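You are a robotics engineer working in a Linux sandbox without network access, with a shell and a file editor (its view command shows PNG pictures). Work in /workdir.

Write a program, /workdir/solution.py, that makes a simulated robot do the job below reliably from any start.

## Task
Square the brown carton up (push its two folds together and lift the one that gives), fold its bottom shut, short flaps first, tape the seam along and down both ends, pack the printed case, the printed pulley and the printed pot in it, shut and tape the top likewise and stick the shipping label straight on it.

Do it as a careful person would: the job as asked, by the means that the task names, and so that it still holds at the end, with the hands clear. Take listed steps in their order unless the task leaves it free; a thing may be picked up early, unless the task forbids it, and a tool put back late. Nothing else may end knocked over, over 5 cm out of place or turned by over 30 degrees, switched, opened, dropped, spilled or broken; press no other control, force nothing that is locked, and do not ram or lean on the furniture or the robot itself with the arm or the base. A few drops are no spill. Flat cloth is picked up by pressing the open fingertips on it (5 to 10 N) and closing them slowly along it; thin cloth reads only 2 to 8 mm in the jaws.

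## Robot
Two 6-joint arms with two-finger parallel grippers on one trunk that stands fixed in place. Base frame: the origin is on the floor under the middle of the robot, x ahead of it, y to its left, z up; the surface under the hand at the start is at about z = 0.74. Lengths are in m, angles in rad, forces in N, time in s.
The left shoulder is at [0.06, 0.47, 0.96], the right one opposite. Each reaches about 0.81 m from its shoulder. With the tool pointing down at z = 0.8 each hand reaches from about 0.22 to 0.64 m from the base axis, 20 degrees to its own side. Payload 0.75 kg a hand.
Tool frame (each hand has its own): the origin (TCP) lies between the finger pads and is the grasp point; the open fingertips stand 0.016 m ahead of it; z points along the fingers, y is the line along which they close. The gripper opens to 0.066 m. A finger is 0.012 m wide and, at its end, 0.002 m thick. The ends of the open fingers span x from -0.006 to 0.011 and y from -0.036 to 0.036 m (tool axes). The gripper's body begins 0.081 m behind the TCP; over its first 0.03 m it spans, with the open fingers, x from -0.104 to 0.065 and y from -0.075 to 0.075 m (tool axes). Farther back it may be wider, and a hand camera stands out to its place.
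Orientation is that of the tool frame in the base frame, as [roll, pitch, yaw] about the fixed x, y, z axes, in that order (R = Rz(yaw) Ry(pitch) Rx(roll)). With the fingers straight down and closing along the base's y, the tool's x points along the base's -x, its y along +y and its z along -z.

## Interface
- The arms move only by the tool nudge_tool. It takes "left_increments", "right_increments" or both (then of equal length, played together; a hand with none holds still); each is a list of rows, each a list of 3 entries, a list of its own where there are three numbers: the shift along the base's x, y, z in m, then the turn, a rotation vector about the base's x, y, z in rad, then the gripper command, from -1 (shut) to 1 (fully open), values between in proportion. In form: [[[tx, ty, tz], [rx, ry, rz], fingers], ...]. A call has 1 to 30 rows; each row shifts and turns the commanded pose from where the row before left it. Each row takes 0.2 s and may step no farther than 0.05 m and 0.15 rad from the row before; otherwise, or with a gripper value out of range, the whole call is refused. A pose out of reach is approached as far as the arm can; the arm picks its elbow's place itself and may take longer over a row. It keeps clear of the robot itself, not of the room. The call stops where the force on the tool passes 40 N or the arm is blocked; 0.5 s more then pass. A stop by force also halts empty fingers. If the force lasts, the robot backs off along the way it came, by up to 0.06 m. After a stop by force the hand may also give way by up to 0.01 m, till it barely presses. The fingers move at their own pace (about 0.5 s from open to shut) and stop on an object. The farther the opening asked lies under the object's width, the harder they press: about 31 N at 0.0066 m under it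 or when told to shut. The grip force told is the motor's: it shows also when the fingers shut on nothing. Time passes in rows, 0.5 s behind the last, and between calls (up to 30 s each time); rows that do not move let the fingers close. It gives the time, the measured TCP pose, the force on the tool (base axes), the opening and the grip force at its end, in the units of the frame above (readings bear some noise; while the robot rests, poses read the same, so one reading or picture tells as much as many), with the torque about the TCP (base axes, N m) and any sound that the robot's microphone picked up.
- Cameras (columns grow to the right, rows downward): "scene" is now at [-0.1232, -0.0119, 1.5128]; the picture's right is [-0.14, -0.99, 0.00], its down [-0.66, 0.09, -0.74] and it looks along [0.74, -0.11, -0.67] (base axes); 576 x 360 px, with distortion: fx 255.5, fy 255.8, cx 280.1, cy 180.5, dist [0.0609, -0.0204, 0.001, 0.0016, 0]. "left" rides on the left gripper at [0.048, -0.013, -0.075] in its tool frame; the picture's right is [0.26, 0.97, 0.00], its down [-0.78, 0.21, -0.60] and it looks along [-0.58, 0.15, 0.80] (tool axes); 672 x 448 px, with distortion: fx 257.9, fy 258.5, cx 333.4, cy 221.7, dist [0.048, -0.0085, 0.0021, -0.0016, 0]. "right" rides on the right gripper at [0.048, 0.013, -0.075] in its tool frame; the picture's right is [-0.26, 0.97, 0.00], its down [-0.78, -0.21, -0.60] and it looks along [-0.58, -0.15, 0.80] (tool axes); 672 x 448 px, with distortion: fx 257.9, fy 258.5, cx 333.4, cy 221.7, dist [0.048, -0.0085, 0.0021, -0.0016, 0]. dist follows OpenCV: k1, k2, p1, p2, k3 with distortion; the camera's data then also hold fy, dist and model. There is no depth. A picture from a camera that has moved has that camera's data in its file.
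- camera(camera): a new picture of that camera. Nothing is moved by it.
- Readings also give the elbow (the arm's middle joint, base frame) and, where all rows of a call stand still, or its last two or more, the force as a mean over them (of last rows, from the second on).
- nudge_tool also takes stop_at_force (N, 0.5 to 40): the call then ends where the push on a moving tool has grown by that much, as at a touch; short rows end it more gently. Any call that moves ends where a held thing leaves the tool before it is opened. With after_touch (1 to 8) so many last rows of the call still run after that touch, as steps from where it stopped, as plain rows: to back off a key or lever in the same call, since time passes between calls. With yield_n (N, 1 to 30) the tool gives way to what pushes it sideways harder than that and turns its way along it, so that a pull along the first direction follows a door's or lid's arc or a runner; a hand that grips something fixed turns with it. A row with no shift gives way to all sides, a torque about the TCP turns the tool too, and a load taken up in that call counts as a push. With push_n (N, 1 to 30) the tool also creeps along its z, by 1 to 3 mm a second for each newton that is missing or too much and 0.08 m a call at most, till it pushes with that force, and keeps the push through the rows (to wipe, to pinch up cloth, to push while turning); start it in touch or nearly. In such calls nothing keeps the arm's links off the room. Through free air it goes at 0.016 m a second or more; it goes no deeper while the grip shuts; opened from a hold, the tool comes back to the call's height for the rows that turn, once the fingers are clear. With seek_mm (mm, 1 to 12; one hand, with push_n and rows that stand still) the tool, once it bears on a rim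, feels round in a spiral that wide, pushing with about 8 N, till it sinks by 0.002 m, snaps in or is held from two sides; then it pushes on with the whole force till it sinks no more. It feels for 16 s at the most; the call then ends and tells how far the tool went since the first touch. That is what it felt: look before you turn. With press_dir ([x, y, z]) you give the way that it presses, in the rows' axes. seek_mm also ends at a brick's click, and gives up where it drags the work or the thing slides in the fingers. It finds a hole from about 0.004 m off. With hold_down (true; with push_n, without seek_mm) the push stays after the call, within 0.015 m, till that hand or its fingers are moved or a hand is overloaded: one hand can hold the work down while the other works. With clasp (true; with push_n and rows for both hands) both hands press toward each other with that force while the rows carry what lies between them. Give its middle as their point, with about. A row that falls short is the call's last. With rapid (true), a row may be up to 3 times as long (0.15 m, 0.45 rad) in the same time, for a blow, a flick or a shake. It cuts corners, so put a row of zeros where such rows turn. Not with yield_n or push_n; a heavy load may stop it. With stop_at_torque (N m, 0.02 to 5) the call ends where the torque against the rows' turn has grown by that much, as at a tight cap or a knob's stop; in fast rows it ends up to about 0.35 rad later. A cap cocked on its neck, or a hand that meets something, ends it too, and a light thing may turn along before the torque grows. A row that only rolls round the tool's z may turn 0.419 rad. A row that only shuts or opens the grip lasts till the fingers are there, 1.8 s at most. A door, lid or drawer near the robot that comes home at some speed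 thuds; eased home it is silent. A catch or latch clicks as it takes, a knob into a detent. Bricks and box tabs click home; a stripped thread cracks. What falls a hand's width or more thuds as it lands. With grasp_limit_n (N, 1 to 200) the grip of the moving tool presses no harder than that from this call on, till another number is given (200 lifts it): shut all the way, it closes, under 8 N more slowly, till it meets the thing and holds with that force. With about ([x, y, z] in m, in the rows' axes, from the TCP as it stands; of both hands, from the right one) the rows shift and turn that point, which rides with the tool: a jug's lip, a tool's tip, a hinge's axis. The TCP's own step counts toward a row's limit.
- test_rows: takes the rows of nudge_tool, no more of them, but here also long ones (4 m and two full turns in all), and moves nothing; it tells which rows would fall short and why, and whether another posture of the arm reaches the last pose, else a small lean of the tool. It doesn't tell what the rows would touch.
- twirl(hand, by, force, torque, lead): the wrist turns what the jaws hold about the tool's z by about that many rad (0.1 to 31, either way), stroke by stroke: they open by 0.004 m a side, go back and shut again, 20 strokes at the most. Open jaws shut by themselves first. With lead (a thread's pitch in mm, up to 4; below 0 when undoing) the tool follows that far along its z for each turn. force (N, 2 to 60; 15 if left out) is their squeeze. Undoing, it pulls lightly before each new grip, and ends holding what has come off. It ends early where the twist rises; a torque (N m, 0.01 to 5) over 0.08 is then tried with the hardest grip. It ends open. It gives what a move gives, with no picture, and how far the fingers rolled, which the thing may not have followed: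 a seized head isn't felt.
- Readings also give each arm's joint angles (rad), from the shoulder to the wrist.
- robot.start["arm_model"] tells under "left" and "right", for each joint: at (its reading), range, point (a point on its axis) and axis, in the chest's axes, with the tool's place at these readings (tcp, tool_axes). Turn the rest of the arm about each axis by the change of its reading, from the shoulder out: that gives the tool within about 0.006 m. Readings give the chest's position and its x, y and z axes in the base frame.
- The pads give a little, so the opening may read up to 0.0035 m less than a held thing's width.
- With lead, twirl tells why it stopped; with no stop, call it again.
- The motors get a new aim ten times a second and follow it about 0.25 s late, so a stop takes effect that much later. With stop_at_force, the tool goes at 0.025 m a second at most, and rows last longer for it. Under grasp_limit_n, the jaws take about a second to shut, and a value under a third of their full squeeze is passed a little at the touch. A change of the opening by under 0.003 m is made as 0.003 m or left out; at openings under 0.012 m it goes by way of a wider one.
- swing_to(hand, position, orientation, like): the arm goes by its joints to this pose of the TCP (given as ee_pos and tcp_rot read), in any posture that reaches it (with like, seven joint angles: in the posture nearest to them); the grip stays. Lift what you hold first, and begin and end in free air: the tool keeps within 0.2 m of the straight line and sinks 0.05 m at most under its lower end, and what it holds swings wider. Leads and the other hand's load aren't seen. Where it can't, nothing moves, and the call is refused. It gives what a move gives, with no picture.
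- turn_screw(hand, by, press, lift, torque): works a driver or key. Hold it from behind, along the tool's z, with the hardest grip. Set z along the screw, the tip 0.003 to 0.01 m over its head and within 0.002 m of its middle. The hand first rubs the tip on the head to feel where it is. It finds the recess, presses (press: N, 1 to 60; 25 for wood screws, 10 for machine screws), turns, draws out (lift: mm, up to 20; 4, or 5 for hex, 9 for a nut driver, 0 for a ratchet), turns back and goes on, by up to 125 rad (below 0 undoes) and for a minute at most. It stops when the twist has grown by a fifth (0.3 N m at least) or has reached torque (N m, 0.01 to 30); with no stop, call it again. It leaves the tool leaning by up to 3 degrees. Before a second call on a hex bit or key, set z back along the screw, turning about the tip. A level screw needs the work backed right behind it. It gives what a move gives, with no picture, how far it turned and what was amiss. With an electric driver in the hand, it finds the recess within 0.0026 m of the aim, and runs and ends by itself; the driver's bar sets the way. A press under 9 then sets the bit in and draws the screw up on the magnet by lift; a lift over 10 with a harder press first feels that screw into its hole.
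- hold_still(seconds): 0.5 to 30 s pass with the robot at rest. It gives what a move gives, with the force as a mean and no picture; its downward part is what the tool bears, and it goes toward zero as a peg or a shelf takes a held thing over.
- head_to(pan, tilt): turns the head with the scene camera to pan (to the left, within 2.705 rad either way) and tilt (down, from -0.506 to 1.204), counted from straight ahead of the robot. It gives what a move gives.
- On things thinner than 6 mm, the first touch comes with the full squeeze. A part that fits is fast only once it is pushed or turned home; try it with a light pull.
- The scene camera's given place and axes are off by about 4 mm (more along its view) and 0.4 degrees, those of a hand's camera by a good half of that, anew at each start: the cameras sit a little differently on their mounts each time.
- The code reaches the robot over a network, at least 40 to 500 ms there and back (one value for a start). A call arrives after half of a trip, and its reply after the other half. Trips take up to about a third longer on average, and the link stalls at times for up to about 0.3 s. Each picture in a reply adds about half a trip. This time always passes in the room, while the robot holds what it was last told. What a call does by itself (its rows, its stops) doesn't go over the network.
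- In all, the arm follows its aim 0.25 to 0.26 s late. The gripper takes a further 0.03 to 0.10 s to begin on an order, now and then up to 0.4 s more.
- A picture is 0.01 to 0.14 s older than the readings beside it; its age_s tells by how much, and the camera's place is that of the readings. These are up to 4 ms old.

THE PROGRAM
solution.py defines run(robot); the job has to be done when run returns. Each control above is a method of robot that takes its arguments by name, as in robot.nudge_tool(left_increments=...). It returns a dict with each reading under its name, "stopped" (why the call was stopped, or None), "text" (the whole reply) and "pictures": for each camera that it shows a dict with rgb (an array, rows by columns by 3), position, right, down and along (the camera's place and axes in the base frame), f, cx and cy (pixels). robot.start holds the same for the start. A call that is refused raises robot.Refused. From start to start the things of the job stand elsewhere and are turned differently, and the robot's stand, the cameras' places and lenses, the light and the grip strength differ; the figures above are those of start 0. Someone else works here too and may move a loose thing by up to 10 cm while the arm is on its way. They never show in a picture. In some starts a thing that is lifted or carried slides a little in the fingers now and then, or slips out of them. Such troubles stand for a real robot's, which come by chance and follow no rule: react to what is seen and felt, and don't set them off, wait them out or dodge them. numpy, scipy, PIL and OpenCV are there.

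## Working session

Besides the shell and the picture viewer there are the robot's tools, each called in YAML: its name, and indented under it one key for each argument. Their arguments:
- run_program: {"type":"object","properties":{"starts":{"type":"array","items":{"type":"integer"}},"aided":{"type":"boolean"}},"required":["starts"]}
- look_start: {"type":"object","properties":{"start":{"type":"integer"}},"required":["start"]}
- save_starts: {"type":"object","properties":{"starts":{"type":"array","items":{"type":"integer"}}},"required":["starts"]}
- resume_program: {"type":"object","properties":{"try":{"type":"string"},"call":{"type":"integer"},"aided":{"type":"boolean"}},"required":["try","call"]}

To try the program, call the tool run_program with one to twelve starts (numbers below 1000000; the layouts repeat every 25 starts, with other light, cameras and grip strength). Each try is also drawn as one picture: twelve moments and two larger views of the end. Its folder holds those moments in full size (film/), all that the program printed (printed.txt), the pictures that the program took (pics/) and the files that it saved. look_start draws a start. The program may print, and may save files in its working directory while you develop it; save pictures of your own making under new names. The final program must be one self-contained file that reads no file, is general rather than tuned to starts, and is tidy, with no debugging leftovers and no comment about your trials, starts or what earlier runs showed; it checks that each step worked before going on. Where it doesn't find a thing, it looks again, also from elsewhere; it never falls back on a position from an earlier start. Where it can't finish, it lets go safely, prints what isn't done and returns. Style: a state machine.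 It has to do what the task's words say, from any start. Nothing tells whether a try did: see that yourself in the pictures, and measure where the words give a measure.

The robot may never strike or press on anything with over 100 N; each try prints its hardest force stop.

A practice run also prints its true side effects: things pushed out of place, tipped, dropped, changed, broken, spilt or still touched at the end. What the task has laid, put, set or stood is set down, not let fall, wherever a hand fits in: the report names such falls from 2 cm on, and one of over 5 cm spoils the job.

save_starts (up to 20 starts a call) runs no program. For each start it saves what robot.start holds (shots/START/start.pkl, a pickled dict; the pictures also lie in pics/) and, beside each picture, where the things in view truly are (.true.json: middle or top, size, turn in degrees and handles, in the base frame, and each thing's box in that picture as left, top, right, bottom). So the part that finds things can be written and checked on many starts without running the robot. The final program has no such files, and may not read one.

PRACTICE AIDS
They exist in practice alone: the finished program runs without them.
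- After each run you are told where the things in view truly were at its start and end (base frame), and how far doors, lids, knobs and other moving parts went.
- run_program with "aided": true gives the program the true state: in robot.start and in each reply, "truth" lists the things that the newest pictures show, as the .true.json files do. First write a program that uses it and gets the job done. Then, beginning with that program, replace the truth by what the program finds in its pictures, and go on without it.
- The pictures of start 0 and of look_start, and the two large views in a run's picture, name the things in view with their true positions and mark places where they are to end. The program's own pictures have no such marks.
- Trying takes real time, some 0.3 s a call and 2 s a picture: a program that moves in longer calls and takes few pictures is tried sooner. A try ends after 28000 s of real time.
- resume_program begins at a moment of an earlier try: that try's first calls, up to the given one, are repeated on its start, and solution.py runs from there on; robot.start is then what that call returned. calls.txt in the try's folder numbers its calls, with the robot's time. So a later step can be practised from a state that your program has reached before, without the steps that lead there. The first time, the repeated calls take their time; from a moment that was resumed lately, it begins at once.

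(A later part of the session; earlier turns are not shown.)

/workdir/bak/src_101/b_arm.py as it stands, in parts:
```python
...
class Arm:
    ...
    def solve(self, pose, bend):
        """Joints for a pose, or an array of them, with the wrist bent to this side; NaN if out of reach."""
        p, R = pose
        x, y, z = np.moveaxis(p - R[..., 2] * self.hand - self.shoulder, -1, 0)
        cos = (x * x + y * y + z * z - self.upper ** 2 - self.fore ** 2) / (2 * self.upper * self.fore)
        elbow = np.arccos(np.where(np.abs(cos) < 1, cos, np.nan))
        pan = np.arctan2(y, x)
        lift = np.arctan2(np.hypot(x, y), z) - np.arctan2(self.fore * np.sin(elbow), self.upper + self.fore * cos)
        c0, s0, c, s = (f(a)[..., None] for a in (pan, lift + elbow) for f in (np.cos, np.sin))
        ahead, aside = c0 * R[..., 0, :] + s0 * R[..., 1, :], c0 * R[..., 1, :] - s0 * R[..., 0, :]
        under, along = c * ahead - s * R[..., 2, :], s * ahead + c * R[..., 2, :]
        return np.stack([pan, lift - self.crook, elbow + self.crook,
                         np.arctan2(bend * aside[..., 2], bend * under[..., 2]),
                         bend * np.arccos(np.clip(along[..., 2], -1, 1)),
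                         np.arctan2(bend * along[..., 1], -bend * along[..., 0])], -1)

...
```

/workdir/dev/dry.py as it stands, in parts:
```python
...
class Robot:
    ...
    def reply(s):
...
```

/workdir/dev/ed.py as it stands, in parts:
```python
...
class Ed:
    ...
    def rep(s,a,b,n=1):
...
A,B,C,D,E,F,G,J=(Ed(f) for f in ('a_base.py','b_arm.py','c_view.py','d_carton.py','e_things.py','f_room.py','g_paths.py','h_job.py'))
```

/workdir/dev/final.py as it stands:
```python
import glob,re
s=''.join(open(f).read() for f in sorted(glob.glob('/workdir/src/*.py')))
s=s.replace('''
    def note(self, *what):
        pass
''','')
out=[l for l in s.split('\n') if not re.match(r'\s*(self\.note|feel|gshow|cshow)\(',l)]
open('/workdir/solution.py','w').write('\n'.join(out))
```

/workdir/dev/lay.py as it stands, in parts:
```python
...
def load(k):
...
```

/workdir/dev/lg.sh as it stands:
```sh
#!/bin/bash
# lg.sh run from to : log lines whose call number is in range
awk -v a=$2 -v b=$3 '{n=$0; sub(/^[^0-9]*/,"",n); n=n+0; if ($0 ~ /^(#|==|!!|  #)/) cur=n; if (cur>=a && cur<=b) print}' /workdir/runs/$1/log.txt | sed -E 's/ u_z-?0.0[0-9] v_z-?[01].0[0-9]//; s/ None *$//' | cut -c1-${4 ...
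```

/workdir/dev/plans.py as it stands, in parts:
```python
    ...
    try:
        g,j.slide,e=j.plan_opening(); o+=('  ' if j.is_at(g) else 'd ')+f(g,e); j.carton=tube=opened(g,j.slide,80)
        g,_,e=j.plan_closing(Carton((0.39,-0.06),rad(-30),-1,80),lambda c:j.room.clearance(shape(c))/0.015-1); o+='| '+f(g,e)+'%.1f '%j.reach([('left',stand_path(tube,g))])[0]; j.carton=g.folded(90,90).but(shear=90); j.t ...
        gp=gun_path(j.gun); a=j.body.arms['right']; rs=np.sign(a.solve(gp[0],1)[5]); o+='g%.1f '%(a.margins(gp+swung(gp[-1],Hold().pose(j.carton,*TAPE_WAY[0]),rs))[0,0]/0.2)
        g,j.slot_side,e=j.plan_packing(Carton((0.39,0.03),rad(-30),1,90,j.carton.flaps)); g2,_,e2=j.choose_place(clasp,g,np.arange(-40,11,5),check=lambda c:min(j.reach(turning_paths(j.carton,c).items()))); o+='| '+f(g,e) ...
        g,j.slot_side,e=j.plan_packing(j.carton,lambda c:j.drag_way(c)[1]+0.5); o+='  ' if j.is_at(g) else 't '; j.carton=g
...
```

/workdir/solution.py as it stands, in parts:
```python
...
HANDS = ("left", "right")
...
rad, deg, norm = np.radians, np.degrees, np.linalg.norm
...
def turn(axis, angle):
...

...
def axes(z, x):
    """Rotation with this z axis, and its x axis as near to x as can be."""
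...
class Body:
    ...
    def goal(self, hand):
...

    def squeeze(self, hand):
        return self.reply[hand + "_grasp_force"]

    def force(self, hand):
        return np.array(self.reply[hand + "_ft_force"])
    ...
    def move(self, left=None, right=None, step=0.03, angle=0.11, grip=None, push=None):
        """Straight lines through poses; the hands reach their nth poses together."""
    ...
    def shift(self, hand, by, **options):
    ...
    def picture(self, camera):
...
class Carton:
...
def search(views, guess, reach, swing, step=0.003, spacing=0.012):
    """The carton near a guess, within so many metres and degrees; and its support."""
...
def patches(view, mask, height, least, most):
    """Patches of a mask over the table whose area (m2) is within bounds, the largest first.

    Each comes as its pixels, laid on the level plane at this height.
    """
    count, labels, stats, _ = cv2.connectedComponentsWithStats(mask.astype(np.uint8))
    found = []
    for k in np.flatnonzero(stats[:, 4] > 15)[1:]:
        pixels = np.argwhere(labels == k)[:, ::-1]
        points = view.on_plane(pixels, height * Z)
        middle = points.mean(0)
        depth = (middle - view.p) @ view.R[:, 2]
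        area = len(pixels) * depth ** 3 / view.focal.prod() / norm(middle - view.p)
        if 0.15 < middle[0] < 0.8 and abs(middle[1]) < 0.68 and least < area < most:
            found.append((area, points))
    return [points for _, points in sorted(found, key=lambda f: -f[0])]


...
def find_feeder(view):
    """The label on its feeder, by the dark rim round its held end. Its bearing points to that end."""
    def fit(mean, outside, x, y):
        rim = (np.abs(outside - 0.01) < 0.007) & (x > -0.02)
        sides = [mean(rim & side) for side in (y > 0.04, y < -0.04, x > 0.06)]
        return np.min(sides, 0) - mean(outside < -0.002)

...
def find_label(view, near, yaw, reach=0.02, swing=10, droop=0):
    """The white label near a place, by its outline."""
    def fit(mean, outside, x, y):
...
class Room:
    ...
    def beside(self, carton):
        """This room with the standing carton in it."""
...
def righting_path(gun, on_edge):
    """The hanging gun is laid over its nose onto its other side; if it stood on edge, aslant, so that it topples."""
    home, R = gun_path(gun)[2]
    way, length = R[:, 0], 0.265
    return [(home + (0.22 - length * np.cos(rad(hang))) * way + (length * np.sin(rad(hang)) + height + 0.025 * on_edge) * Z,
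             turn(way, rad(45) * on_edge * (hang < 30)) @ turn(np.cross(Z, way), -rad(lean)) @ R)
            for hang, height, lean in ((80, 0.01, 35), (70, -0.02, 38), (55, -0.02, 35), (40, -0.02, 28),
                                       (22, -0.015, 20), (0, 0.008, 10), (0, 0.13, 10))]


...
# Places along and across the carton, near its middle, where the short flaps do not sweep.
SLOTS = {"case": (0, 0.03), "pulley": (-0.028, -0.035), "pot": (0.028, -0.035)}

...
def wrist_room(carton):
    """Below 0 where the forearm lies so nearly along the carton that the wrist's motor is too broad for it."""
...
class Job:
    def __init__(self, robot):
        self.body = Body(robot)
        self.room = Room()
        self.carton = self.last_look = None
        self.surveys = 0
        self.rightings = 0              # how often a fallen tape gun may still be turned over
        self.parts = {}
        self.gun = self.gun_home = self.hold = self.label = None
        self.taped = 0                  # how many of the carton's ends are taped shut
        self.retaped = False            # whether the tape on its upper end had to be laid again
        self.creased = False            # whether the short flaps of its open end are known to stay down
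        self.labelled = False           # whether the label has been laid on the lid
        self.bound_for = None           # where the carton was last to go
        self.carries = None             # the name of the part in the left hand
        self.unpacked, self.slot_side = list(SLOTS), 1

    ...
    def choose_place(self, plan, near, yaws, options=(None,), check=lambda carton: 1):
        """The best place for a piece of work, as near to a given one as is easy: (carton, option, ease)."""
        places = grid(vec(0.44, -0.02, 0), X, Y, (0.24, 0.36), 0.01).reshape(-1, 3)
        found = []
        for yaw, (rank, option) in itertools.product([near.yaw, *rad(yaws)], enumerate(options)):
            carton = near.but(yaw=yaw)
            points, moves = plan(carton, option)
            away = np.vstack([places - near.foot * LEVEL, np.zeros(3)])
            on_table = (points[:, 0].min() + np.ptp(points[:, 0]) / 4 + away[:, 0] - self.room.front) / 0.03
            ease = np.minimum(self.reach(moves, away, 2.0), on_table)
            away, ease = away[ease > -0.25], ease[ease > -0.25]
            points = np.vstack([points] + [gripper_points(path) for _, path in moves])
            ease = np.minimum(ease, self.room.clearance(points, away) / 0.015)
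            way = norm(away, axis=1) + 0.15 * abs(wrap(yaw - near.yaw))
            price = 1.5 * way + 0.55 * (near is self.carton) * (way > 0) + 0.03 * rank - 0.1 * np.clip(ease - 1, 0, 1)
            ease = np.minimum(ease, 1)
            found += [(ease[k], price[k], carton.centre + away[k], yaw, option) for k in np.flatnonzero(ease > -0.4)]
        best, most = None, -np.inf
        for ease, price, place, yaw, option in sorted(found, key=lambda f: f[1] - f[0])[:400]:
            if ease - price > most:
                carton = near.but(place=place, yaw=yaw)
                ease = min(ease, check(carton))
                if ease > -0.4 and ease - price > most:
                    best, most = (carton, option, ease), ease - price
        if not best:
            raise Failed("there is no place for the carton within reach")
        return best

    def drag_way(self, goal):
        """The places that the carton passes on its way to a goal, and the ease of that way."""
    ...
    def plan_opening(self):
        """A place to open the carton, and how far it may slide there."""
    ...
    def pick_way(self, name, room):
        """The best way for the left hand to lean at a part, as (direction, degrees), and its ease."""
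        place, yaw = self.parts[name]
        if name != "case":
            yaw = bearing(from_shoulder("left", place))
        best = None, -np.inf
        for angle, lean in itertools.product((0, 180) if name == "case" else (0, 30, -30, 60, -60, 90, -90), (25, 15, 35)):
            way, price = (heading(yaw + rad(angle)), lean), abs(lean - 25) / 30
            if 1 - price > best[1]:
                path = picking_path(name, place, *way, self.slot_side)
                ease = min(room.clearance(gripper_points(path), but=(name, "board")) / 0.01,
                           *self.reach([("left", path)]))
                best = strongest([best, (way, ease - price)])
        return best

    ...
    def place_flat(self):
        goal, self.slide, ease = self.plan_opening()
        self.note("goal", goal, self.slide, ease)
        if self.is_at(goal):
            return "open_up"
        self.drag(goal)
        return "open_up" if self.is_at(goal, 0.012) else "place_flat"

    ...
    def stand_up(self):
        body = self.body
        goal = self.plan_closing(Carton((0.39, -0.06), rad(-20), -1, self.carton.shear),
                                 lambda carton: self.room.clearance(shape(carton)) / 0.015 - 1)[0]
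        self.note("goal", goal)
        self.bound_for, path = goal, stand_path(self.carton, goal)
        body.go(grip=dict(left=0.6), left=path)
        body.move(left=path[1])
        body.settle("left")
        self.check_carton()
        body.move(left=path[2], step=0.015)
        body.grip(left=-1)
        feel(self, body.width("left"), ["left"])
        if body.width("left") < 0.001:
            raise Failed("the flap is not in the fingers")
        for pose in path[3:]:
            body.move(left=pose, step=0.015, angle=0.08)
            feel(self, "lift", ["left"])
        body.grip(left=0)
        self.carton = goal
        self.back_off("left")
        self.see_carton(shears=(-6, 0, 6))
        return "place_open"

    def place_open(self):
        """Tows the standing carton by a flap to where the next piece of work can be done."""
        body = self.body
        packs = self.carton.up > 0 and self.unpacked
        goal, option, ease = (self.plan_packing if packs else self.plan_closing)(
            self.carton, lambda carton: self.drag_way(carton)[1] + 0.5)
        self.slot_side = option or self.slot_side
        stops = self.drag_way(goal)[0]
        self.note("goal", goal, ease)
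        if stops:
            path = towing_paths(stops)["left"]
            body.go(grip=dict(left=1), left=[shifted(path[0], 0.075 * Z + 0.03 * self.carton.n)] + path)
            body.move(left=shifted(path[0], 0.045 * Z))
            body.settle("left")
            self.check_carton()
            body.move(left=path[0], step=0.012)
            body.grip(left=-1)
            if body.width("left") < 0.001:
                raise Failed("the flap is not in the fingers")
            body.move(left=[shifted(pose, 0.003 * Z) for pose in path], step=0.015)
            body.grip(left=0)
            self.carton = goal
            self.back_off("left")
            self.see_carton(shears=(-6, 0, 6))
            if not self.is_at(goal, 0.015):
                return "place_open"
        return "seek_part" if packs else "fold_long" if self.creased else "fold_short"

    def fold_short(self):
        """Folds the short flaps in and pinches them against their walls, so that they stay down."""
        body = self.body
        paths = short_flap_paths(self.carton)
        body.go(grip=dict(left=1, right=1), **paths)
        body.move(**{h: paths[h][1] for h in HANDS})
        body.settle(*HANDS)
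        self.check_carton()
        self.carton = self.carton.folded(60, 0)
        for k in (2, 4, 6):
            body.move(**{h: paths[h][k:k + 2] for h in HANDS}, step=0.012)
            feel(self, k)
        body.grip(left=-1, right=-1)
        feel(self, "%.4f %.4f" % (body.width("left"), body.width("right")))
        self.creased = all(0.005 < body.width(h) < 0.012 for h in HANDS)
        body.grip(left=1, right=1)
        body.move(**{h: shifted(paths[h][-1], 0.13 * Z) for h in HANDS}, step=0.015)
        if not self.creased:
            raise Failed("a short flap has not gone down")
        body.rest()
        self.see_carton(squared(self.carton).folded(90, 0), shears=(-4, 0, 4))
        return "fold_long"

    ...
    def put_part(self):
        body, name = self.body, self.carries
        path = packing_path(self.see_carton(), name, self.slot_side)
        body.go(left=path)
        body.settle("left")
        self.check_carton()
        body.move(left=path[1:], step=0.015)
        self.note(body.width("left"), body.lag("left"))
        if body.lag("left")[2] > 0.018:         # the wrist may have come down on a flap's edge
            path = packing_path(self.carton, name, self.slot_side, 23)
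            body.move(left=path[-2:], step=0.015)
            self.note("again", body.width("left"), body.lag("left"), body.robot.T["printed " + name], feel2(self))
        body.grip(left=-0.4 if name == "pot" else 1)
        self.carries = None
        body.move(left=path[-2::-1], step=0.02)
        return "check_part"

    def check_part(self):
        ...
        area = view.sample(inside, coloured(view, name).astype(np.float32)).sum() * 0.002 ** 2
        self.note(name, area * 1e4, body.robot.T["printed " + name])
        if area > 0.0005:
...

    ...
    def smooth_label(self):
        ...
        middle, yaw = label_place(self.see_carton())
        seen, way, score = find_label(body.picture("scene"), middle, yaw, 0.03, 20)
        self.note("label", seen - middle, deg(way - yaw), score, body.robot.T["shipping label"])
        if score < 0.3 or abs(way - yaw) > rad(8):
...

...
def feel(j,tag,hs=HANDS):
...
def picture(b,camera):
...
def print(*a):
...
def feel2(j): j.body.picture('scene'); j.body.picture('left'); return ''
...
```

resume_program:
  try: "runs/137_start49"
  call: 303
  aided: true

```text
start 49: the program ran to its end; ended at 517 s after 15 calls; force stops 0; side effects: none; picture: runs/145_start49/film.png
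truly, at the start (base frame, m): printed case middle [0.569, 0.336, 0.763], turned 153.0 degrees; brown carton inside top [0.457, -0.09, 0.818], turned -107.0 degrees; printed pulley middle [0.518, 0.256, 0.764], turned 147.0 degrees; printed pot middle [0.467, 0.176, 0.769], turned 147.0 degrees; shipping label middle [0.655, -0.334, 0.815], turned -85.0 degrees; brown carton back bottom flap middle [0.371, -0.22, 0.751], turned to 0.0 degrees (shut 90.0, open 0.0); brown carton front bottom flap middle [0.414, -0.077, 0.742], turned to 0.0 degrees (shut 90.0, open 0.0); brown carton left bottom flap middle [0.428, -0.044, 0.748], turned to 0.0 degrees (shut 90.0, open 0.0); parts board middle [0.518, 0.256, 0.744], turned 147.0 degrees; brown carton back wall middle [0.456, -0.246, 0.751], turned to 178.0 degrees (shut 90.0, open 0.0); brown carton left wall middle [0.509, -0.069, 0.748], turned to 2.0 degrees (shut 90.0, open 0.0); brown carton back top flap middle [0.541, -0.272, 0.751], turned to 0.0 degrees (shut 90.0, open 0.0); brown carton front top flap middle [0.584, -0.128, 0.742], turned to 0.0 degrees (shut 90.0, open 0.0); brown carton left top flap middle [0.591, -0.093, 0.748], turned to 0.0 degrees (shut 90.0, open 0.0)
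truly, at the end (base frame, m): brown carton middle [0.355, -0.021, 0.792], turned 143.0 degrees; printed case middle [0.412, 0.047, 0.758], turned -119.0 degrees; brown carton inside top [0.401, 0.04, 0.748], turned 143.0 degrees; printed pulley middle [0.518, 0.256, 0.764], turned 147.0 degrees; shipping label middle [0.655, -0.334, 0.815], turned -85.0 degrees; brown carton right top flap middle [0.311, 0.108, 0.877], turned to 0.9 degrees (shut 90.0, open 0.0)
truly, parts that move: brown carton back bottom flap turns from 90 (shut) to 0 (open) degrees: 0 at the start, 0 to 90.5 on the way, 90.4 at the end; brown carton front bottom flap turns from 90 (shut) to 0 (open) degrees: 0 at the start, 0 to 90.5 on the way, 90.5 at the end; brown carton left bottom flap turns from 90 (shut) to 0 (open) degrees: 0 at the start, 0 to 94.1 on the way, 93.6 at the end; brown carton back wall turns from 90 (shut) to 0 (open) degrees: 178 at the start, 91 to 178 on the way, 91 at the end; brown carton left wall turns from 90 (shut) to 0 (open) degrees: 2 at the start, 2 to 89 on the way, 89 at the end; brown carton back top flap turns from 90 (shut) to 0 (open) degrees: 0 at the start, 0 to 1.3 on the way, 1 at the end; brown carton front top flap turns from 90 (shut) to 0 (open) degrees: 0 at the start, -1.2 to 1.9 on the way, -0.2 at the end; brown carton left top flap turns from 90 (shut) to 0 (open) degrees: 0 at the start, 0 to 0 on the way, -0 at the end
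END seek_part
```

```bash
cd /workdir; dev/lg.sh 145_start49 300 400 170 | grep -v "span\|feeder\|see \|=="
```

```text
#307 check 0.832  T:[400  42 792] y143 s89 B94/?/?/90
  #308>> the left wrist leant on something, up to 22 N
#308 0.0506 [  4 -12  28]  T:[399  39 796] y143 s89 B94/?/?/90
  #309>> the left wrist leant on something, up to 25 N
#311 again 0.0506 [5 0 9] T[412  47 780]y-120t1   T:[400  41 792] y143 s89 B94/92/90/90
#316 case 42.3 T[412  47 758]y-119t1  T:[400  41 792] y143 s89 B94/92/90/90
END seek_part
```

```bash
cd /workdir; python3 - <<'E'
exec(open('/workdir/dev/ed.py').read())
G.rep('"case": (0, 0.03),','"case": (0, 0.033),')
J.rep(', body.robot.T["printed " + name], feel2(self))',', body.robot.T["printed " + name])')
J.rep('''        goal, self.slide, ease = self.plan_opening()
        self.note("goal", goal, self.slide, ease)''','''        goal, self.slide = self.plan_opening()
        self.note("goal", goal, self.slide)''')
J.rep('''        goal, option, ease = (self.plan_packing''','''        goal, option = (self.plan_packing''')
J.rep('''        self.note("goal", goal, ease)''','''        self.note("goal", goal)''')
J.rep("as near to a given one as is easy: (carton, option, ease).","as near to a given one as is easy: (carton, option).")
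J.rep("best, most = (carton, option, ease), ease - price","best, most = (carton, option), ease - price")
J.rep('''        for k in (2, 4, 6):
            body.move(**{h: paths[h][k:k + 2] for h in HANDS}, step=0.012)
            feel(self, k)
''','''        for stage in (slice(2, 4), slice(4, 6), slice(6, None)):
            body.move(**{h: paths[h][stage] for h in HANDS}, step=0.012)
            feel(self, stage.start)
''')
J.rep('''        self.slot_side = option or self.slot_side''','''        self.slot_side = option or self.slot_side''')
J.rep("self.gun = self.gun_home = self.hold = self.label = None\n","""self.gun = self.gun_home = self.hold = self.label = None
        self.slide = self.peeling = None        # the ways chosen to open the carton and to take the label
        self.roll_side = 1              # which end of its roll the right wrist is near when it takes the gun
        self.lack, self.steer = np.zeros(3), 0.0    # what the roller lacks of its aim, and its turn off the track
        self.along = self.laid = 0.0    # how far along the track the roller has gone, and the tape is laid
""")
B.rep('''    def squeeze(self, hand):
        return self.reply[hand + "_grasp_force"]

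''','')
E
sed -i 's/feel|gshow|cshow/feel|gshow2?|cshow/' dev/final.py
sed -i 's/g,j.slide,e=j.plan_opening()/g,j.slide=j.plan_opening(); e=0/; s/g,_,e=j.plan_closing/g,_=j.plan_closing/g; s/g,j.slot_side,e=/g,j.slot_side=/g; s/g2,_,e2=/g2,_=/; s/rad(-30),1,90/rad(-25),1,90/; s/o+=.| .+f(g,e)+.%.1f .%j.reach(turning/e=wrist_room(g); &/' dev/plans.py
OMP_NUM_THREADS=1 python3 dev/plans.py 5 15 18 19 10 24 14 > /tmp/p1.txt & OMP_NUM_THREADS=1 python3 dev/plans.py 0 3 7 17 12 21 > /tmp/p2.txt; wait; cat /tmp/p1.txt /tmp/p2.txt
python3 dev/final.py; python3 - <<'E'
import ast,collections,re
s=open('/workdir/solution.py').read(); t=ast.parse(s)
names=collections.Counter(re.findall(r'[A-Za-z_]\w*',s))
for n in ast.walk(t):
    if isinstance(n,(ast.FunctionDef,ast.ClassDef)) and names[n.name]<2: print('unused def',n.name)
    if isinstance(n,ast.FunctionDef):
        st={x.id for x in ast.walk(n) if isinstance(x,ast.Name) and isinstance(x.ctx,ast.Store)}|{a.arg for a in n.args.args}
        ld={x.id for x in ast.walk(n) if isinstance(x,ast.Name) and isinstance(x.ctx,ast.Load)}
        u=st-ld-{'_','self'}
        if u: print(n.name,u)
    if isinstance(n,ast.Name) and isinstance(n.ctx,ast.Store) and names[n.id]<2: print('once',n.id)
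    if isinstance(n,ast.Attribute) and isinstance(n.ctx,ast.Store) and names[n.attr]<2: print('attr once',n.attr)
print(len(s.split('\n')),[ (i+1,len(l)) for i,l in enumerate(s.split('\n')) if len(l)>120])
print([l for l in s.split('\n') if re.search(r'note\(|robot\.T|truth|feel|show\(',l)])
E
```

```text
 5 d 38,0,-95:0.0     | 35,-6,-20:0.0    1.0 g1.0 | 36,9,-25:1.2     1.0   | t 36,-1,-25:1.2    g1.0 | d 45,8,-25:1.0     1.0 8s
15 d 47,-10,-89:0.0   | 41,-8,-25:0.0    1.0 g-0.0 | 43,9,-15:1.6     0.8 t | t 44,-9,-30:1.6    g0.4 | d 44,-5,-30:1.0    1.0 15s
18 d 41,-4,-98:0.0    | 37,-7,-25:0.0    1.0 g1.1 | 36,7,-25:1.3     1.0   | t 41,-7,-25:1.3    g1.1 | d 45,0,-25:1.0     1.0 5s
19 d 38,0,-94:0.0     | 37,-7,-25:0.0    1.0 g1.2 | 36,7,-25:1.3     1.0   | t 44,-7,-30:1.3    g1.3 | d 49,2,-20:1.0     1.0 7s
10 d 45,-11,-98:0.0   | 39,-7,-25:0.0    0.8 g0.3 | 40,5,-25:1.0     1.0 t | t 43,-9,-25:1.0    g0.3 | d 46,-1,-25:1.0    1.0 13s
24 d 41,-20,-95:0.0   | 39,-7,-25:0.0    0.9 g0.5 | 39,4,-25:1.2     1.0 t | t 43,-9,-25:1.2    g1.3 |   43,-9,-25:0.9    1.0 11s
14   48,-6,-101:0.0   | 39,-7,-25:0.0    0.4 g0.3 | 39,5,-25:1.1     1.0 t | t 43,-9,-25:1.1    g0.3 |   43,-9,-25:0.9    1.0 4s
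 0 d 41,-9,-95:0.0    | 37,-7,-25:0.0    1.0 g0.3 | 37,8,-25:1.1     1.0   | t 43,-9,-25:1.1    g0.3 |   43,-9,-25:0.9    1.0 9s
 3   45,-7,-108:0.0   | 37,-7,-25:0.0    0.3 g0.8 | 36,7,-25:1.3     1.0 t | t 43,-9,-25:1.3    g0.8 |   43,-9,-25:0.9    1.0 4s
 7 d 38,-20,-97:0.0   | 37,-7,-25:0.0    1.0 g1.2 | 37,8,-25:1.1     1.0   | t 43,-9,-25:1.1    g1.3 |   43,-9,-25:0.9    1.0 12s
17 d 43,-6,-95:0.0    | 39,-7,-25:0.0    1.0 g0.4 | 39,5,-25:1.1     1.0   | t 43,-9,-25:1.1    g0.4 | d 45,-2,-25:1.0    1.0 5s
12 d 40,-12,-101:0.0  | 37,-7,-25:0.0    1.0 g0.4 | 37,6,-25:1.3     1.0 t | t 43,-9,-25:1.3    g0.4 |   43,-9,-25:0.9    1.0 12s
21 d 41,-10,-95:0.0   | 37,-7,-25:0.0    1.0 g0.5 | 37,7,-25:1.2     1.0   | t 42,-6,-25:1.2    g0.5 |   42,-6,-25:1.0    1.0 12s
patches {'count'}
fit {'x', 'y'}
smooth_label {'seen'}
2240 [(148, 122), (291, 124), (741, 128), (1168, 124), (1285, 122), (1515, 126), (1523, 123), (1928, 125), (1953, 122), (2167, 124)]
[]
```

```bash
cd /workdir; cat src/c_view.py src/d_carton.py
```

```text
# ---------------------------------------------------------------- cameras

class View:
    """An undistorted picture and the pose of its camera."""

    def __init__(self, picture, gains=1.0):
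        self.p = np.array(picture["position"], float)
        self.R = Rotation.from_matrix(
            np.column_stack([picture["right"], picture["down"], picture["along"]])).as_matrix()
        self.given = self.p, self.R
        self.focal = vec(picture["f"], picture.get("fy", picture["f"]))
        self.centre = vec(picture["cx"], picture["cy"])
        K = np.eye(3)
        K[:2, :2], K[:2, 2] = np.diag(self.focal), self.centre
        self.raw = cv2.undistort(np.ascontiguousarray(picture["rgb"]), K,
                                 np.array(picture.get("dist", np.zeros(5)), float))
        self.joints = None
        self.develop(gains)

    def develop(self, gains):
        """Takes out the camera's brightness and colour cast, and finds the edges."""
        self.rgb = np.clip(self.raw * gains, 0, 255).astype(np.uint8)
        self.hsv = cv2.cvtColor(self.rgb, cv2.COLOR_RGB2HSV)
        smooth = cv2.GaussianBlur(self.rgb.astype(np.float32), (0, 0), 0.8) + 8
        # the robot is dark and grey, and so is whatever the picture does not cover
        self.dark = (smooth[..., 0] < 1.3 * smooth[..., 2]) & (smooth.max(2) < 95)
        shade = np.log(smooth @ vec(0.25, 0.35, 0.4).astype(np.float32))
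        self.slope = np.dstack([cv2.Sobel(shade, cv2.CV_32F, *order) / 4 for order in ((1, 0), (0, 1))]
                               + [np.ones_like(shade)])
        self.slope[ndimage.binary_dilation(self.dark, iterations=2, border_value=1)] = 0

    def project(self, points):
        local = (points - self.p) @ self.R
        return local[..., :2] / np.maximum(local[..., 2:], 1e-3) * self.focal + self.centre

    def rays(self, pixels):
        flat = (np.asarray(pixels, float) - self.centre) / self.focal
        return np.concatenate([flat, np.ones(flat.shape[:-1] + (1,))], -1) @ self.R.T

    def on_plane(self, pixels, point, normal=Z):
        rays = self.rays(pixels)
        return self.p + rays * ((point - self.p) @ normal / (rays @ normal))[..., None]

    def sample(self, points, image=None):
        """The picture's values at a 2-d array of points; zero outside it."""
        pixels = self.project(points).astype(np.float32)
        return cv2.remap(self.rgb if image is None else image, pixels, None, cv2.INTER_LINEAR)


def grid(origin, first, second, sizes, step):
    """Points on a plane; the array's rows run along the first axis."""
    a, b = (np.arange(-size / 2, size / 2, step) for size in sizes)
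    return origin + a[:, None, None] * first + b[None, :, None] * second


def balance(views):
    """Gains that give the table its usual colour in the pictures of one camera."""
    points = grid(vec(0.48, 0, TABLE), X, Y, (0.36, 0.9), 0.01)
    rgb = np.vstack([view.sample(points, view.raw).reshape(-1, 3) for view in views]).astype(float)
    gains = vec(200, 168, 126) / np.percentile(rgb[(rgb[:, 0] > 1.15 * rgb[:, 2]) & (rgb[:, 0] > 70)], 70, axis=0)
    for view in views:
        view.develop(gains)
    return gains


def grain_marks(view):
    """Marks in the table's grain: their places as seen from this view, and what they look like."""
    points = grid(vec(0.52, 0, TABLE), X, Y, (0.66, 1.4), 0.001)
    grey = cv2.cvtColor(view.sample(points), cv2.COLOR_RGB2GRAY)
    usable = (grey > 70) & (norm(points - view.p, axis=2) < 0.6)
    keys, looks = cv2.SIFT_create(1500, contrastThreshold=0.01).detectAndCompute(
        grey, cv2.erode(usable.astype(np.uint8), np.ones((13, 13))))
    pixels = np.array([key.pt[::-1] for key in keys]).reshape(-1, 2)
    return points[0, 0] + 0.001 * np.pad(pixels, ((0, 0), (0, 1))), looks


def shared_marks(a, b):
    """Places of the marks that two views have in common, as each of them sees them."""
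    near = (np.abs(a[0][:, None, 0] - b[0][:, 0]) < 0.07) & (np.abs(a[0][:, None, 1] - b[0][:, 1]) < 0.07)
    if near.sum() < 1000:
        return None
    pairs = [(m[0].queryIdx, m[0].trainIdx)
             for m in cv2.BFMatcher().knnMatch(a[1], b[1], 2, mask=near.astype(np.uint8))
             if len(m) == 2 and m[0].distance < 0.75 * m[1].distance]
    if len(pairs) < 15:
        return None
    first, second = (marks[0][list(index)] for marks, index in zip((a, b), zip(*pairs)))
    good = cv2.findHomography(first[:, :2], second[:, :2], cv2.RANSAC, 0.001)[1]
    if good is None or good.sum() < 12:
        return None
    good = np.flatnonzero(good)
    good = good[np.linspace(0, len(good) - 1, min(len(good), 40)).astype(int)]
    return first[good], second[good]


def calibrate(arms, views):
    """Finds the errors of joints and camera mounts that make all views of the table agree.

    views is a list of (hand, View).
    """
    marks = [grain_marks(view) for _, view in views]
    index, rays = [], []
    for i, j in itertools.combinations(range(len(views)), 2):
        shared = shared_marks(marks[i], marks[j])
        if shared:
            index += [(i, j)] * len(shared[0])
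            rays.append(np.stack([(points - views[k][1].p) @ views[k][1].R
                                  for k, points in zip((i, j), shared)], 1))
    if not rays:
        return
    index, rays = np.array(index), np.vstack(rays)
    spread = np.tile([0.005, 0.003, 0.003] + [0.04] * 3 + [0.0025] * 3 + [0.005] * 3, 2)
    heights = np.array([view.p[2] for _, view in views])[index].sum(1) - 2 * TABLE

    def errors(x):
        x = dict(zip(HANDS, (x * spread).reshape(2, 12)))
        p, R = map(np.array, zip(*(arms[h].camera(view, x[h][:6], x[h][6:]) for h, view in views)))
        p, d = p[index], np.einsum("nkij,nkj->nki", R[index], rays)
        hits = p[..., :2] + d[..., :2] * (TABLE - p[..., 2:]) / d[..., 2:]
        return (hits[:, 0] - hits[:, 1]) * (heights / (p[..., 2].sum(1) - 2 * TABLE))[:, None]

    x = np.zeros(24)
    for tolerance in (0.03, 0.01, 0.004, 0.002, 0.002, 0.002):
        e = errors(x)
        J = np.array([(errors(x + 1e-4 * dx) - e).ravel() / 1e-4 for dx in np.eye(24)])
        weight = np.repeat(1 / (1 + (norm(e, axis=1) / tolerance) ** 2), 2) / 0.004 ** 2
        x -= np.linalg.solve((J * weight) @ J.T + np.eye(24), (J * weight) @ e.ravel() + x)
    for h, found in zip(HANDS, (x * spread).reshape(2, 12)):
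        arm = arms[h]
        arm.goal, arm.q = arm.goal + found[:6] - arm.offset, arm.q + found[:6] - arm.offset
        arm.offset, arm.mount = found[:6], found[6:]
    for h, view in views:
        view.p, view.R = arms[h].camera(view, arms[h].offset, arms[h].mount)


# ---------------------------------------------------------------- the carton

class Carton:
    """Where the carton is and how it is folded.

    Its axes: u along its length, v from bottom to top, w from the front wall to the back wall.
    `shear` is the angle between the walls; `flaps` holds how far the short and the long flaps
    are folded in, at the bottom and at the top.
    """
    LENGTH, WIDTH, BOARD = 0.22, 0.15, 0.0035       # inside, and the board's thickness
    SHORT_HINGE, LONG_HINGE, FLAP = 0.0465, 0.0505, 0.0755

    def __init__(self, place, yaw, up, shear=90, flaps=((0, 0), (0, 0))):
        """up: 0 lying on its front wall, -1 bottom up, 1 top up."""
        self.yaw, self.up, self.shear, self.flaps = yaw, up, shear, flaps
        self.u = heading(yaw)
        self.n = np.cross(Z, self.u)
        self.v = up * Z if up else self.n
        self.w = np.cross(self.u, self.v)
        self.R = np.column_stack([self.u, self.v, self.w])
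        self.rise = self.u * np.cos(rad(shear)) + self.w * np.sin(rad(shear))       # along the short walls
        if not up:
            height = self.WIDTH / 2 * np.sin(rad(shear)) + self.BOARD
        else:
            height = self.LONG_HINGE + (self.BOARD if flaps[up < 0][1] > 45 else self.FLAP)
        self.centre = vec(place[0], place[1], TABLE + height)
        self.foot = vec(place[0], place[1], TABLE)
        self.lid = self.centre + (self.LONG_HINGE + self.BOARD) * Z
        self.upper_flaps = flaps[up > 0]
        self.top = self.lid[2] + self.FLAP * np.cos(rad(min(self.upper_flaps)))
        self.track = np.column_stack([-self.u, self.n, Z])      # the tape's axes: ahead, across and up

    def but(self, **changes):
        return Carton(**{**dict(place=self.centre, yaw=self.yaw, up=self.up, shear=self.shear,
                                flaps=self.flaps), **changes})

    def folded(self, short, long):
        """The same carton with the flaps of its upper end folded so far."""
        flaps = list(self.flaps)
        flaps[self.up > 0] = short, long
        return self.but(flaps=tuple(flaps))

    def panels(self):
        """Outer faces of walls and flaps, each as a corner, two sides and whether it is a flap."""
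        corner = self.centre - self.LENGTH / 2 * self.u - self.WIDTH / 2 * self.rise
        panels = []
        for k, side in enumerate((self.LENGTH * self.u, self.WIDTH * self.rise,
                                  -self.LENGTH * self.u, -self.WIDTH * self.rise)):
            along = unit(side)
            out = np.cross(self.v, along)
            hinge = (self.LONG_HINGE, self.SHORT_HINGE)[k % 2]
            panels.append((corner + self.BOARD * out - hinge * self.v, side, 2 * hinge * self.v, False))
            for end, angles in zip((-self.v, self.v), self.flaps):
                a = rad(angles[1 - k % 2])
                face = out * np.cos(a) + end * np.sin(a)
                panels.append((corner + hinge * end + self.BOARD * face + 0.003 * along, side - 0.006 * along,
                               self.FLAP * (end * np.cos(a) - out * np.sin(a)), True))
            corner = corner + side
        return panels

    def edges(self, spacing=0.012):
        """Points on the edges that show in pictures, and the edges' directions."""
        points, directions = [], []
        for corner, a, b, flap in self.panels():
            lines = [(corner, b), (corner + a, b)]
            if flap:
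                lines.append((corner + b, a))
                if abs(unit(b) @ self.v) < 0.8:
                    lines.append((corner, a))
            for start, side in lines:
                count = int(norm(side) / spacing)
                points.append(start + np.outer((np.arange(count) + 0.5) / count, side))
                directions.append(np.tile(unit(side), (count, 1)))
        return np.vstack(points), np.vstack(directions)

    def outline(self):
        """Points round the carton where it meets the table."""
        half = (self.LENGTH / 2 + self.WIDTH / 2 * abs(np.cos(rad(self.shear))) + self.BOARD,
                self.WIDTH / 2 + self.BOARD if self.up else self.LONG_HINGE + self.FLAP)
        line, ends = np.linspace(-1, 1, 9), np.repeat([-1, 1], 9)
        ring = np.vstack([np.column_stack([np.tile(line, 2), ends]), np.column_stack([ends, np.tile(line, 2)])])
        return self.foot + ring * half @ np.array([self.u, self.n])

    def hides(self, points, eye):
        hidden = np.zeros(len(points), bool)
        sight = eye - points
        for corner, a, b, _ in self.panels():
            normal = unit(np.cross(a, b))
            f = (corner - points) @ normal / (sight @ normal + 1e-9)
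            hit = points + f[:, None] * sight - corner
            hidden |= ((f * norm(sight, axis=1) > 0.002) & (f < 1)
                       & (np.abs(hit @ unit(a) - norm(a) / 2) < norm(a) / 2 + 0.002)
                       & (np.abs(hit @ unit(b) - norm(b) / 2) < norm(b) / 2 - 0.001))
        return hidden


def support(views, carton, shifts=np.zeros((1, 3)), spacing=0.012):
    """How strongly the pictures show the carton's edges, for each shift of the carton."""
    points, directions = carton.edges(spacing)
    total, count = 0.0, 0.0
    for view in views:
        seen = ~carton.hides(points, view.p) & ((points - view.p) @ view.R[:, 2] > 0.05)
        if not seen.any():
            continue
        along = view.project(points[seen] + 0.001 * directions[seen]) - view.project(points[seen])
        along /= norm(along, axis=1, keepdims=True) + 1e-9
        slope = view.sample(points[seen] + shifts[:, None], view.slope)
        across = np.abs(slope[..., 0] * along[:, 1] - slope[..., 1] * along[:, 0])
        askew = np.abs(slope[..., 0] * along[:, 0] + slope[..., 1] * along[:, 1])
        clear = np.maximum(across - askew, 0)
        total += (clear / (clear + 0.08) + 0.2 * (1 - slope[..., 2])).sum(1)
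        count += seen.sum()
    return total / max(count, 1)


def search(views, guess, reach, swing, step=0.003, spacing=0.012):
    """The carton near a guess, within so many metres and degrees; and its support."""
    shifts = grid(np.zeros(3), X, Y, np.broadcast_to(2 * np.array(reach) + 1e-6, 2), step).reshape(-1, 3)
    best = (-1, guess)
    for angle in np.arange(-rad(swing), rad(swing) + 1e-6, step / 0.13):
        carton = guess.but(yaw=guess.yaw + angle)
        scores = support(views, carton, shifts, spacing)
        if scores.max() > best[0]:
            best = scores.max(), carton.but(place=carton.centre + shifts[scores.argmax()])
    return best[::-1]


def strongest(found):
    return max(found, key=lambda pair: pair[1])


def locate(views, guess, reach=0.03, swing=10, shears=(0,)):
    """As search, but finely; and the shear may differ from the guess by one of these angles."""
    if reach > 0.05:
        guess, reach, swing = search(views, guess, reach, swing, 0.006, 0.02)[0], 0.015, 6
    rough = strongest(search(views, guess.but(shear=guess.shear + s), reach, swing) for s in shears)[0]
    return strongest(search(views, rough.but(shear=rough.shear + s), 0.003, 1.5, 0.001)
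                     for s in ((-3, -1.5, 0, 1.5, 3) if len(shears) > 1 else (0,)))


def likeness(old, new, carton):
    """How alike two pictures from one place are along the carton's edges, where the robot does not hide them."""
    points = carton.edges(0.004)[0]
    points = points[~carton.hides(points, old.p)] + grid(np.zeros(3), X, Y, (0.009, 0.009), 0.003).reshape(-1, 1, 3)
    a, b = (view.sample(points, view.slope).reshape(-1, 3) for view in (old, new))
    seen = np.minimum(a[:, 2], b[:, 2]) > 0.99
    a, b = (slope[seen, :2] / (norm(slope[seen, :2], axis=1, keepdims=True) + 0.08) for slope in (a, b))
    return (a * b).sum() / (norm(a) * norm(b) + 1e-9)


def flat_cartons(view):
    """Where the flat carton may lie, either way round: at or near a plain brown oblong on the grained table."""
    step = 0.005
    points = grid(vec(0.48, 0, TABLE + 0.01), X, Y, (0.8, 1.1), step)
    shade = np.log(view.sample(points).astype(np.float32) + 8)
    grain = np.abs(cv2.Laplacian(shade[..., 2], cv2.CV_32F))
    brown = (shade[..., 0] - shade[..., 2] > 0.3) & (shade[..., 0] > np.log(80))
    tint = shade[..., 0] - 2 * shade[..., 2]
    likely = brown * (np.clip(1 - grain / 0.06, 0, 1) + np.clip((tint - np.median(tint[brown])) / 0.2, -1, 1))
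    cells, best = grid(np.zeros(3), X, Y, (0.505, 0.505), step) + step / 2, (-np.inf,)
    for yaw in np.arange(0, np.pi, rad(3)):
        outside = (np.abs(cells @ about_z(yaw)) - (0.185, 0.126, 1)).max(2)
        scores = cv2.filter2D(likely, -1, 1.0 * (outside < 0) - 0.7 * (np.abs(outside - 0.015) < 0.015),
                              borderType=cv2.BORDER_CONSTANT)
        if scores.max() > best[0]:
            best = scores.max(), points.reshape(-1, 3)[scores.argmax()], yaw
    return [locate([view], Carton(best[1], yaw, 0, 2), reach, swing)
            for yaw in (best[2] - np.pi, best[2]) for reach, swing in ((0.03, 8), (0.22, 25))]
```

```bash
cd /workdir; python3 - <<'E'
s=open('/workdir/solution.py').read().split('\n')
for i,l in enumerate(s):
    if len(l)>120: print(i+1,l)
E
python3 - <<'E'
exec(open('/workdir/dev/ed.py').read())
E.rep("    count, labels, stats, _ = cv2.connectedComponentsWithStats(mask.astype(np.uint8))","    labels, stats = cv2.connectedComponentsWithStats(mask.astype(np.uint8))[1:3]")
E.rep('''    def fit(mean, outside, x, y):
        return mean(np.abs(outside + 0.002)''','''    def fit(mean, outside, *_):
        return mean(np.abs(outside + 0.002)''')
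J.rep('''        seen, way, score = find_label(body.picture("scene"), middle, yaw, 0.03, 20)
        self.note("label", seen - middle, deg(way - yaw), score, body.robot.T["shipping label"])''','''        way, score = find_label(body.picture("scene"), middle, yaw, 0.03, 20)[1:]
        self.note("label", deg(way - yaw), score, body.robot.T["shipping label"])''')
E
```

```text
148         cos = np.clip((x * x + y * y + z * z - self.upper ** 2 - self.fore ** 2) / (2 * self.upper * self.fore), -1, 0.96)
291         doubtful = any(h + " hand" in why and (arm.q[2] < 1.25 or arm.push.any() or arm.load[0]) for h, arm in arms.items())
741 HUES = {"gun": (0, 7, 125), "pulley": (68, 20, 80), "case": (107, 10, 110), "pot": (131, 12, 90)}      # hue, spread, saturation
1168     return [(home + (0.22 - length * np.cos(rad(hang))) * way + (length * np.sin(rad(hang)) + height + 0.025 * on_edge) * Z,
1285     R = turn(way * np.sin(a) + Z * np.cos(a), rad(askew)) @ axes(way * np.cos(a) - Z * np.sin(a), roll * np.cross(Z, way))
1515             [check(carton), wrist_room(carton)] + [self.pick_way(name, self.room.beside(carton))[1] + 0.5 for name in handy]))
1523         for angle, lean in itertools.product((0, 180) if name == "case" else (0, 30, -30, 60, -60, 90, -90), (25, 15, 35)):
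1928                  for along, across, height, roll in itertools.product((0.22, 0.2), (-0.17, -0.21), (0.13, 0.16), (1.8, 1.3))]
1953         start = self.choose_place(clasp, self.carton, np.arange(-40, 11, 5), check=lambda c: self.drag_way(c)[1] + 0.5)[0]
2167             place = (body.goal("right")[0] + body.goal("right")[1] @ self.hold.roller - self.carton.lid) @ self.carton.track
```

```bash
cd /workdir; python3 - <<'E'
exec(open('/workdir/dev/ed.py').read())
B.rep("        cos = np.clip((x * x + y * y + z * z - self.upper ** 2 - self.fore ** 2) / (2 * self.upper * self.fore), -1, 0.96)\n",
"        cos = (x * x + y * y + z * z - self.upper ** 2 - self.fore ** 2) / (2 * self.upper * self.fore)\n        cos = np.clip(cos, -1, 0.96)\n")
B.rep('''or arm.load[0]) for h, arm in arms.items())''','''or arm.load[0])
                       for h, arm in arms.items())''')
E.rep('''HUES = {"gun": (0, 7, 125), "pulley": (68, 20, 80), "case": (107, 10, 110), "pot": (131, 12, 90)}      # hue, spread, saturation''',
'''# Hue, its spread, and the least saturation.
HUES = {"gun": (0, 7, 125), "pulley": (68, 20, 80), "case": (107, 10, 110), "pot": (131, 12, 90)}''')
G.rep('''    way, length = R[:, 0], 0.265
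    return [(home + (0.22 - length * np.cos(rad(hang))) * way + (length * np.sin(rad(hang)) + height + 0.025 * on_edge) * Z,
''','''    way = R[:, 0]
    nose = home + 0.22 * way + 0.025 * on_edge * Z
    return [(nose + 0.265 * (np.sin(rad(hang)) * Z - np.cos(rad(hang)) * way) + height * Z,
''')
G.rep('''    R = turn(way * np.sin(a) + Z * np.cos(a), rad(askew)) @ axes(way * np.cos(a) - Z * np.sin(a), roll * np.cross(Z, way))
''','''    R = axes(way * np.cos(a) - Z * np.sin(a), roll * np.cross(Z, way))
    R = turn(way * np.sin(a) + Z * np.cos(a), rad(askew)) @ R
''')
J.rep('''            [check(carton), wrist_room(carton)] + [self.pick_way(name, self.room.beside(carton))[1] + 0.5 for name in handy]))''',
'''            check(carton), wrist_room(carton),
            *(self.pick_way(name, self.room.beside(carton))[1] + 0.5 for name in handy)))''')
J.rep('''        best = None, -np.inf
        for angle, lean in itertools.product((0, 180) if name == "case" else (0, 30, -30, 60, -60, 90, -90), (25, 15, 35)):''',
'''        best, angles = (None, -np.inf), (0, 180) if name == "case" else (0, 30, -30, 60, -60, 90, -90)
        for angle, lean in itertools.product(angles, (25, 15, 35)):''')
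J.rep('''for along, across, height, roll in itertools.product((0.22, 0.2), (-0.17, -0.21), (0.13, 0.16), (1.8, 1.3))]''',
'''for along, across, height, roll in itertools.product(
                     (0.22, 0.2), (-0.17, -0.21), (0.13, 0.16), (1.8, 1.3))]''')
J.rep('''np.arange(-40, 11, 5), check=lambda c: self.drag_way(c)[1] + 0.5)[0]''','''np.arange(-40, 11, 5),
                                  check=lambda c: self.drag_way(c)[1] + 0.5)[0]''')
J.rep('''            place = (body.goal("right")[0] + body.goal("right")[1] @ self.hold.roller - self.carton.lid) @ self.carton.track
            body.shift("right", max(0.005, 0.04 - place[2]) * Z, push=dict(right=0 * Z), step=0.012)''',
'''            p, R = body.goal("right")
            height = (p + R @ self.hold.roller - self.carton.lid)[2]
            body.shift("right", max(0.005, 0.04 - height) * Z, push=dict(right=0 * Z), step=0.012)''')
E
python3 dev/final.py; python3 -m py_compile solution.py; awk 'length>120' solution.py; grep -n "def open_up" -A62 solution.py | tail -45; cp solution.py dev/final_v1.py
```

```text
1615-        body.touch(*HANDS[:1 + (now < 8)])
1616-        rise["left"] = height("left", (now,))
1617-        rise["right"] = height("right", (now,)) + 0.004 if now < 8 else 0
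1618-        change = 0.0
1619-        for attempt in range(8):
1620-            for gap in (0.03, 0.022, 0.014, 0.008)[attempt > 0:]:
1621-                body.move(right=poses("right", (now, gap)), step=0.005)
1622-                arm.trim = arm.trim + 0.5 * (arm.goal - arm.q) * (gap > 0.01)
1623-            body.move(right=poses("right", (now, -0.002)), step=0.008)
1624-            if now > 15:
1625-                break
1626-            body.press(left=5 * u - 2 * Z, right=-11 * u)
1627-            flat = self.span()
1628-            body.move(right=poses("right", (10,), (20,)) + [shifted(poses("right", (30,))[0], -slide / 6 * u)],
1629-                      step=0.008, push=dict(right=-9 * u))
1630-            given = flat - self.span()
1631-            if 0.006 < given < 0.02:
1632-                break
1633-            # pushed too low, the carton rises flat; too high, the fingers slip over its fold
1634-            body.move(right=poses("right", (7, 0, 0.003)), step=0.012)
1635-            body.move(right=poses("right", (now, 0.025, 0.012)), step=0.012, push=dict(right=0 * u))
1636-            need = 1 if given < 0.006 else -1
1637-            change = need * (0.001 if need * change < 0 else 0.002)
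1638-            rise["right"] += change
1639-        else:
1640-            raise Failed("the carton does not give")
1641-        rise["left"] += 0.001
1642-        body.move(left=poses("left", (30,)), right=poses("right", (30,)), push=dict(left=7 * u))
1643-        for shear, force, down in ((45, 7, 1), (65, 5, 1), (85, 4, 3)):
1644-            if shear > now:
1645-                body.move(**{h: poses(h, (shear,)) for h in HANDS}, step=0.007, angle=0.03,
1646-                          push=dict(left=(force + 2) * u, right=-force * u - down * Z))
1647-        body.move(left=poses("left", (85, 0.03, 0.015), (85, 0.1, 0.1)), push=dict(left=0 * u))
1648-        for shear in (100, 115, 125, 135):
1649-            body.move(right=poses("right", (shear,)), step=0.012, push=dict(right=-2 * u - 3 * Z))
1650-        body.move(right=poses("right", (120,), (105,), (90,), (80, 0.01), (80, 0.03, 0.1)), step=0.015,
1651-                  push=dict(right=0 * u))
1652-        body.rest()
1653-        if self.see_carton(opened(carton, slide, 85), shears=(-20, -10, 0, 10)).shear < 68:
1654-            raise Failed("the carton has sprung back")
1655-        return "stand_up"
1656-
1657-    def stand_up(self):
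1658-        body = self.body
1659-        goal = self.plan_closing(Carton((0.39, -0.06), rad(-20), -1, self.carton.shear),
```

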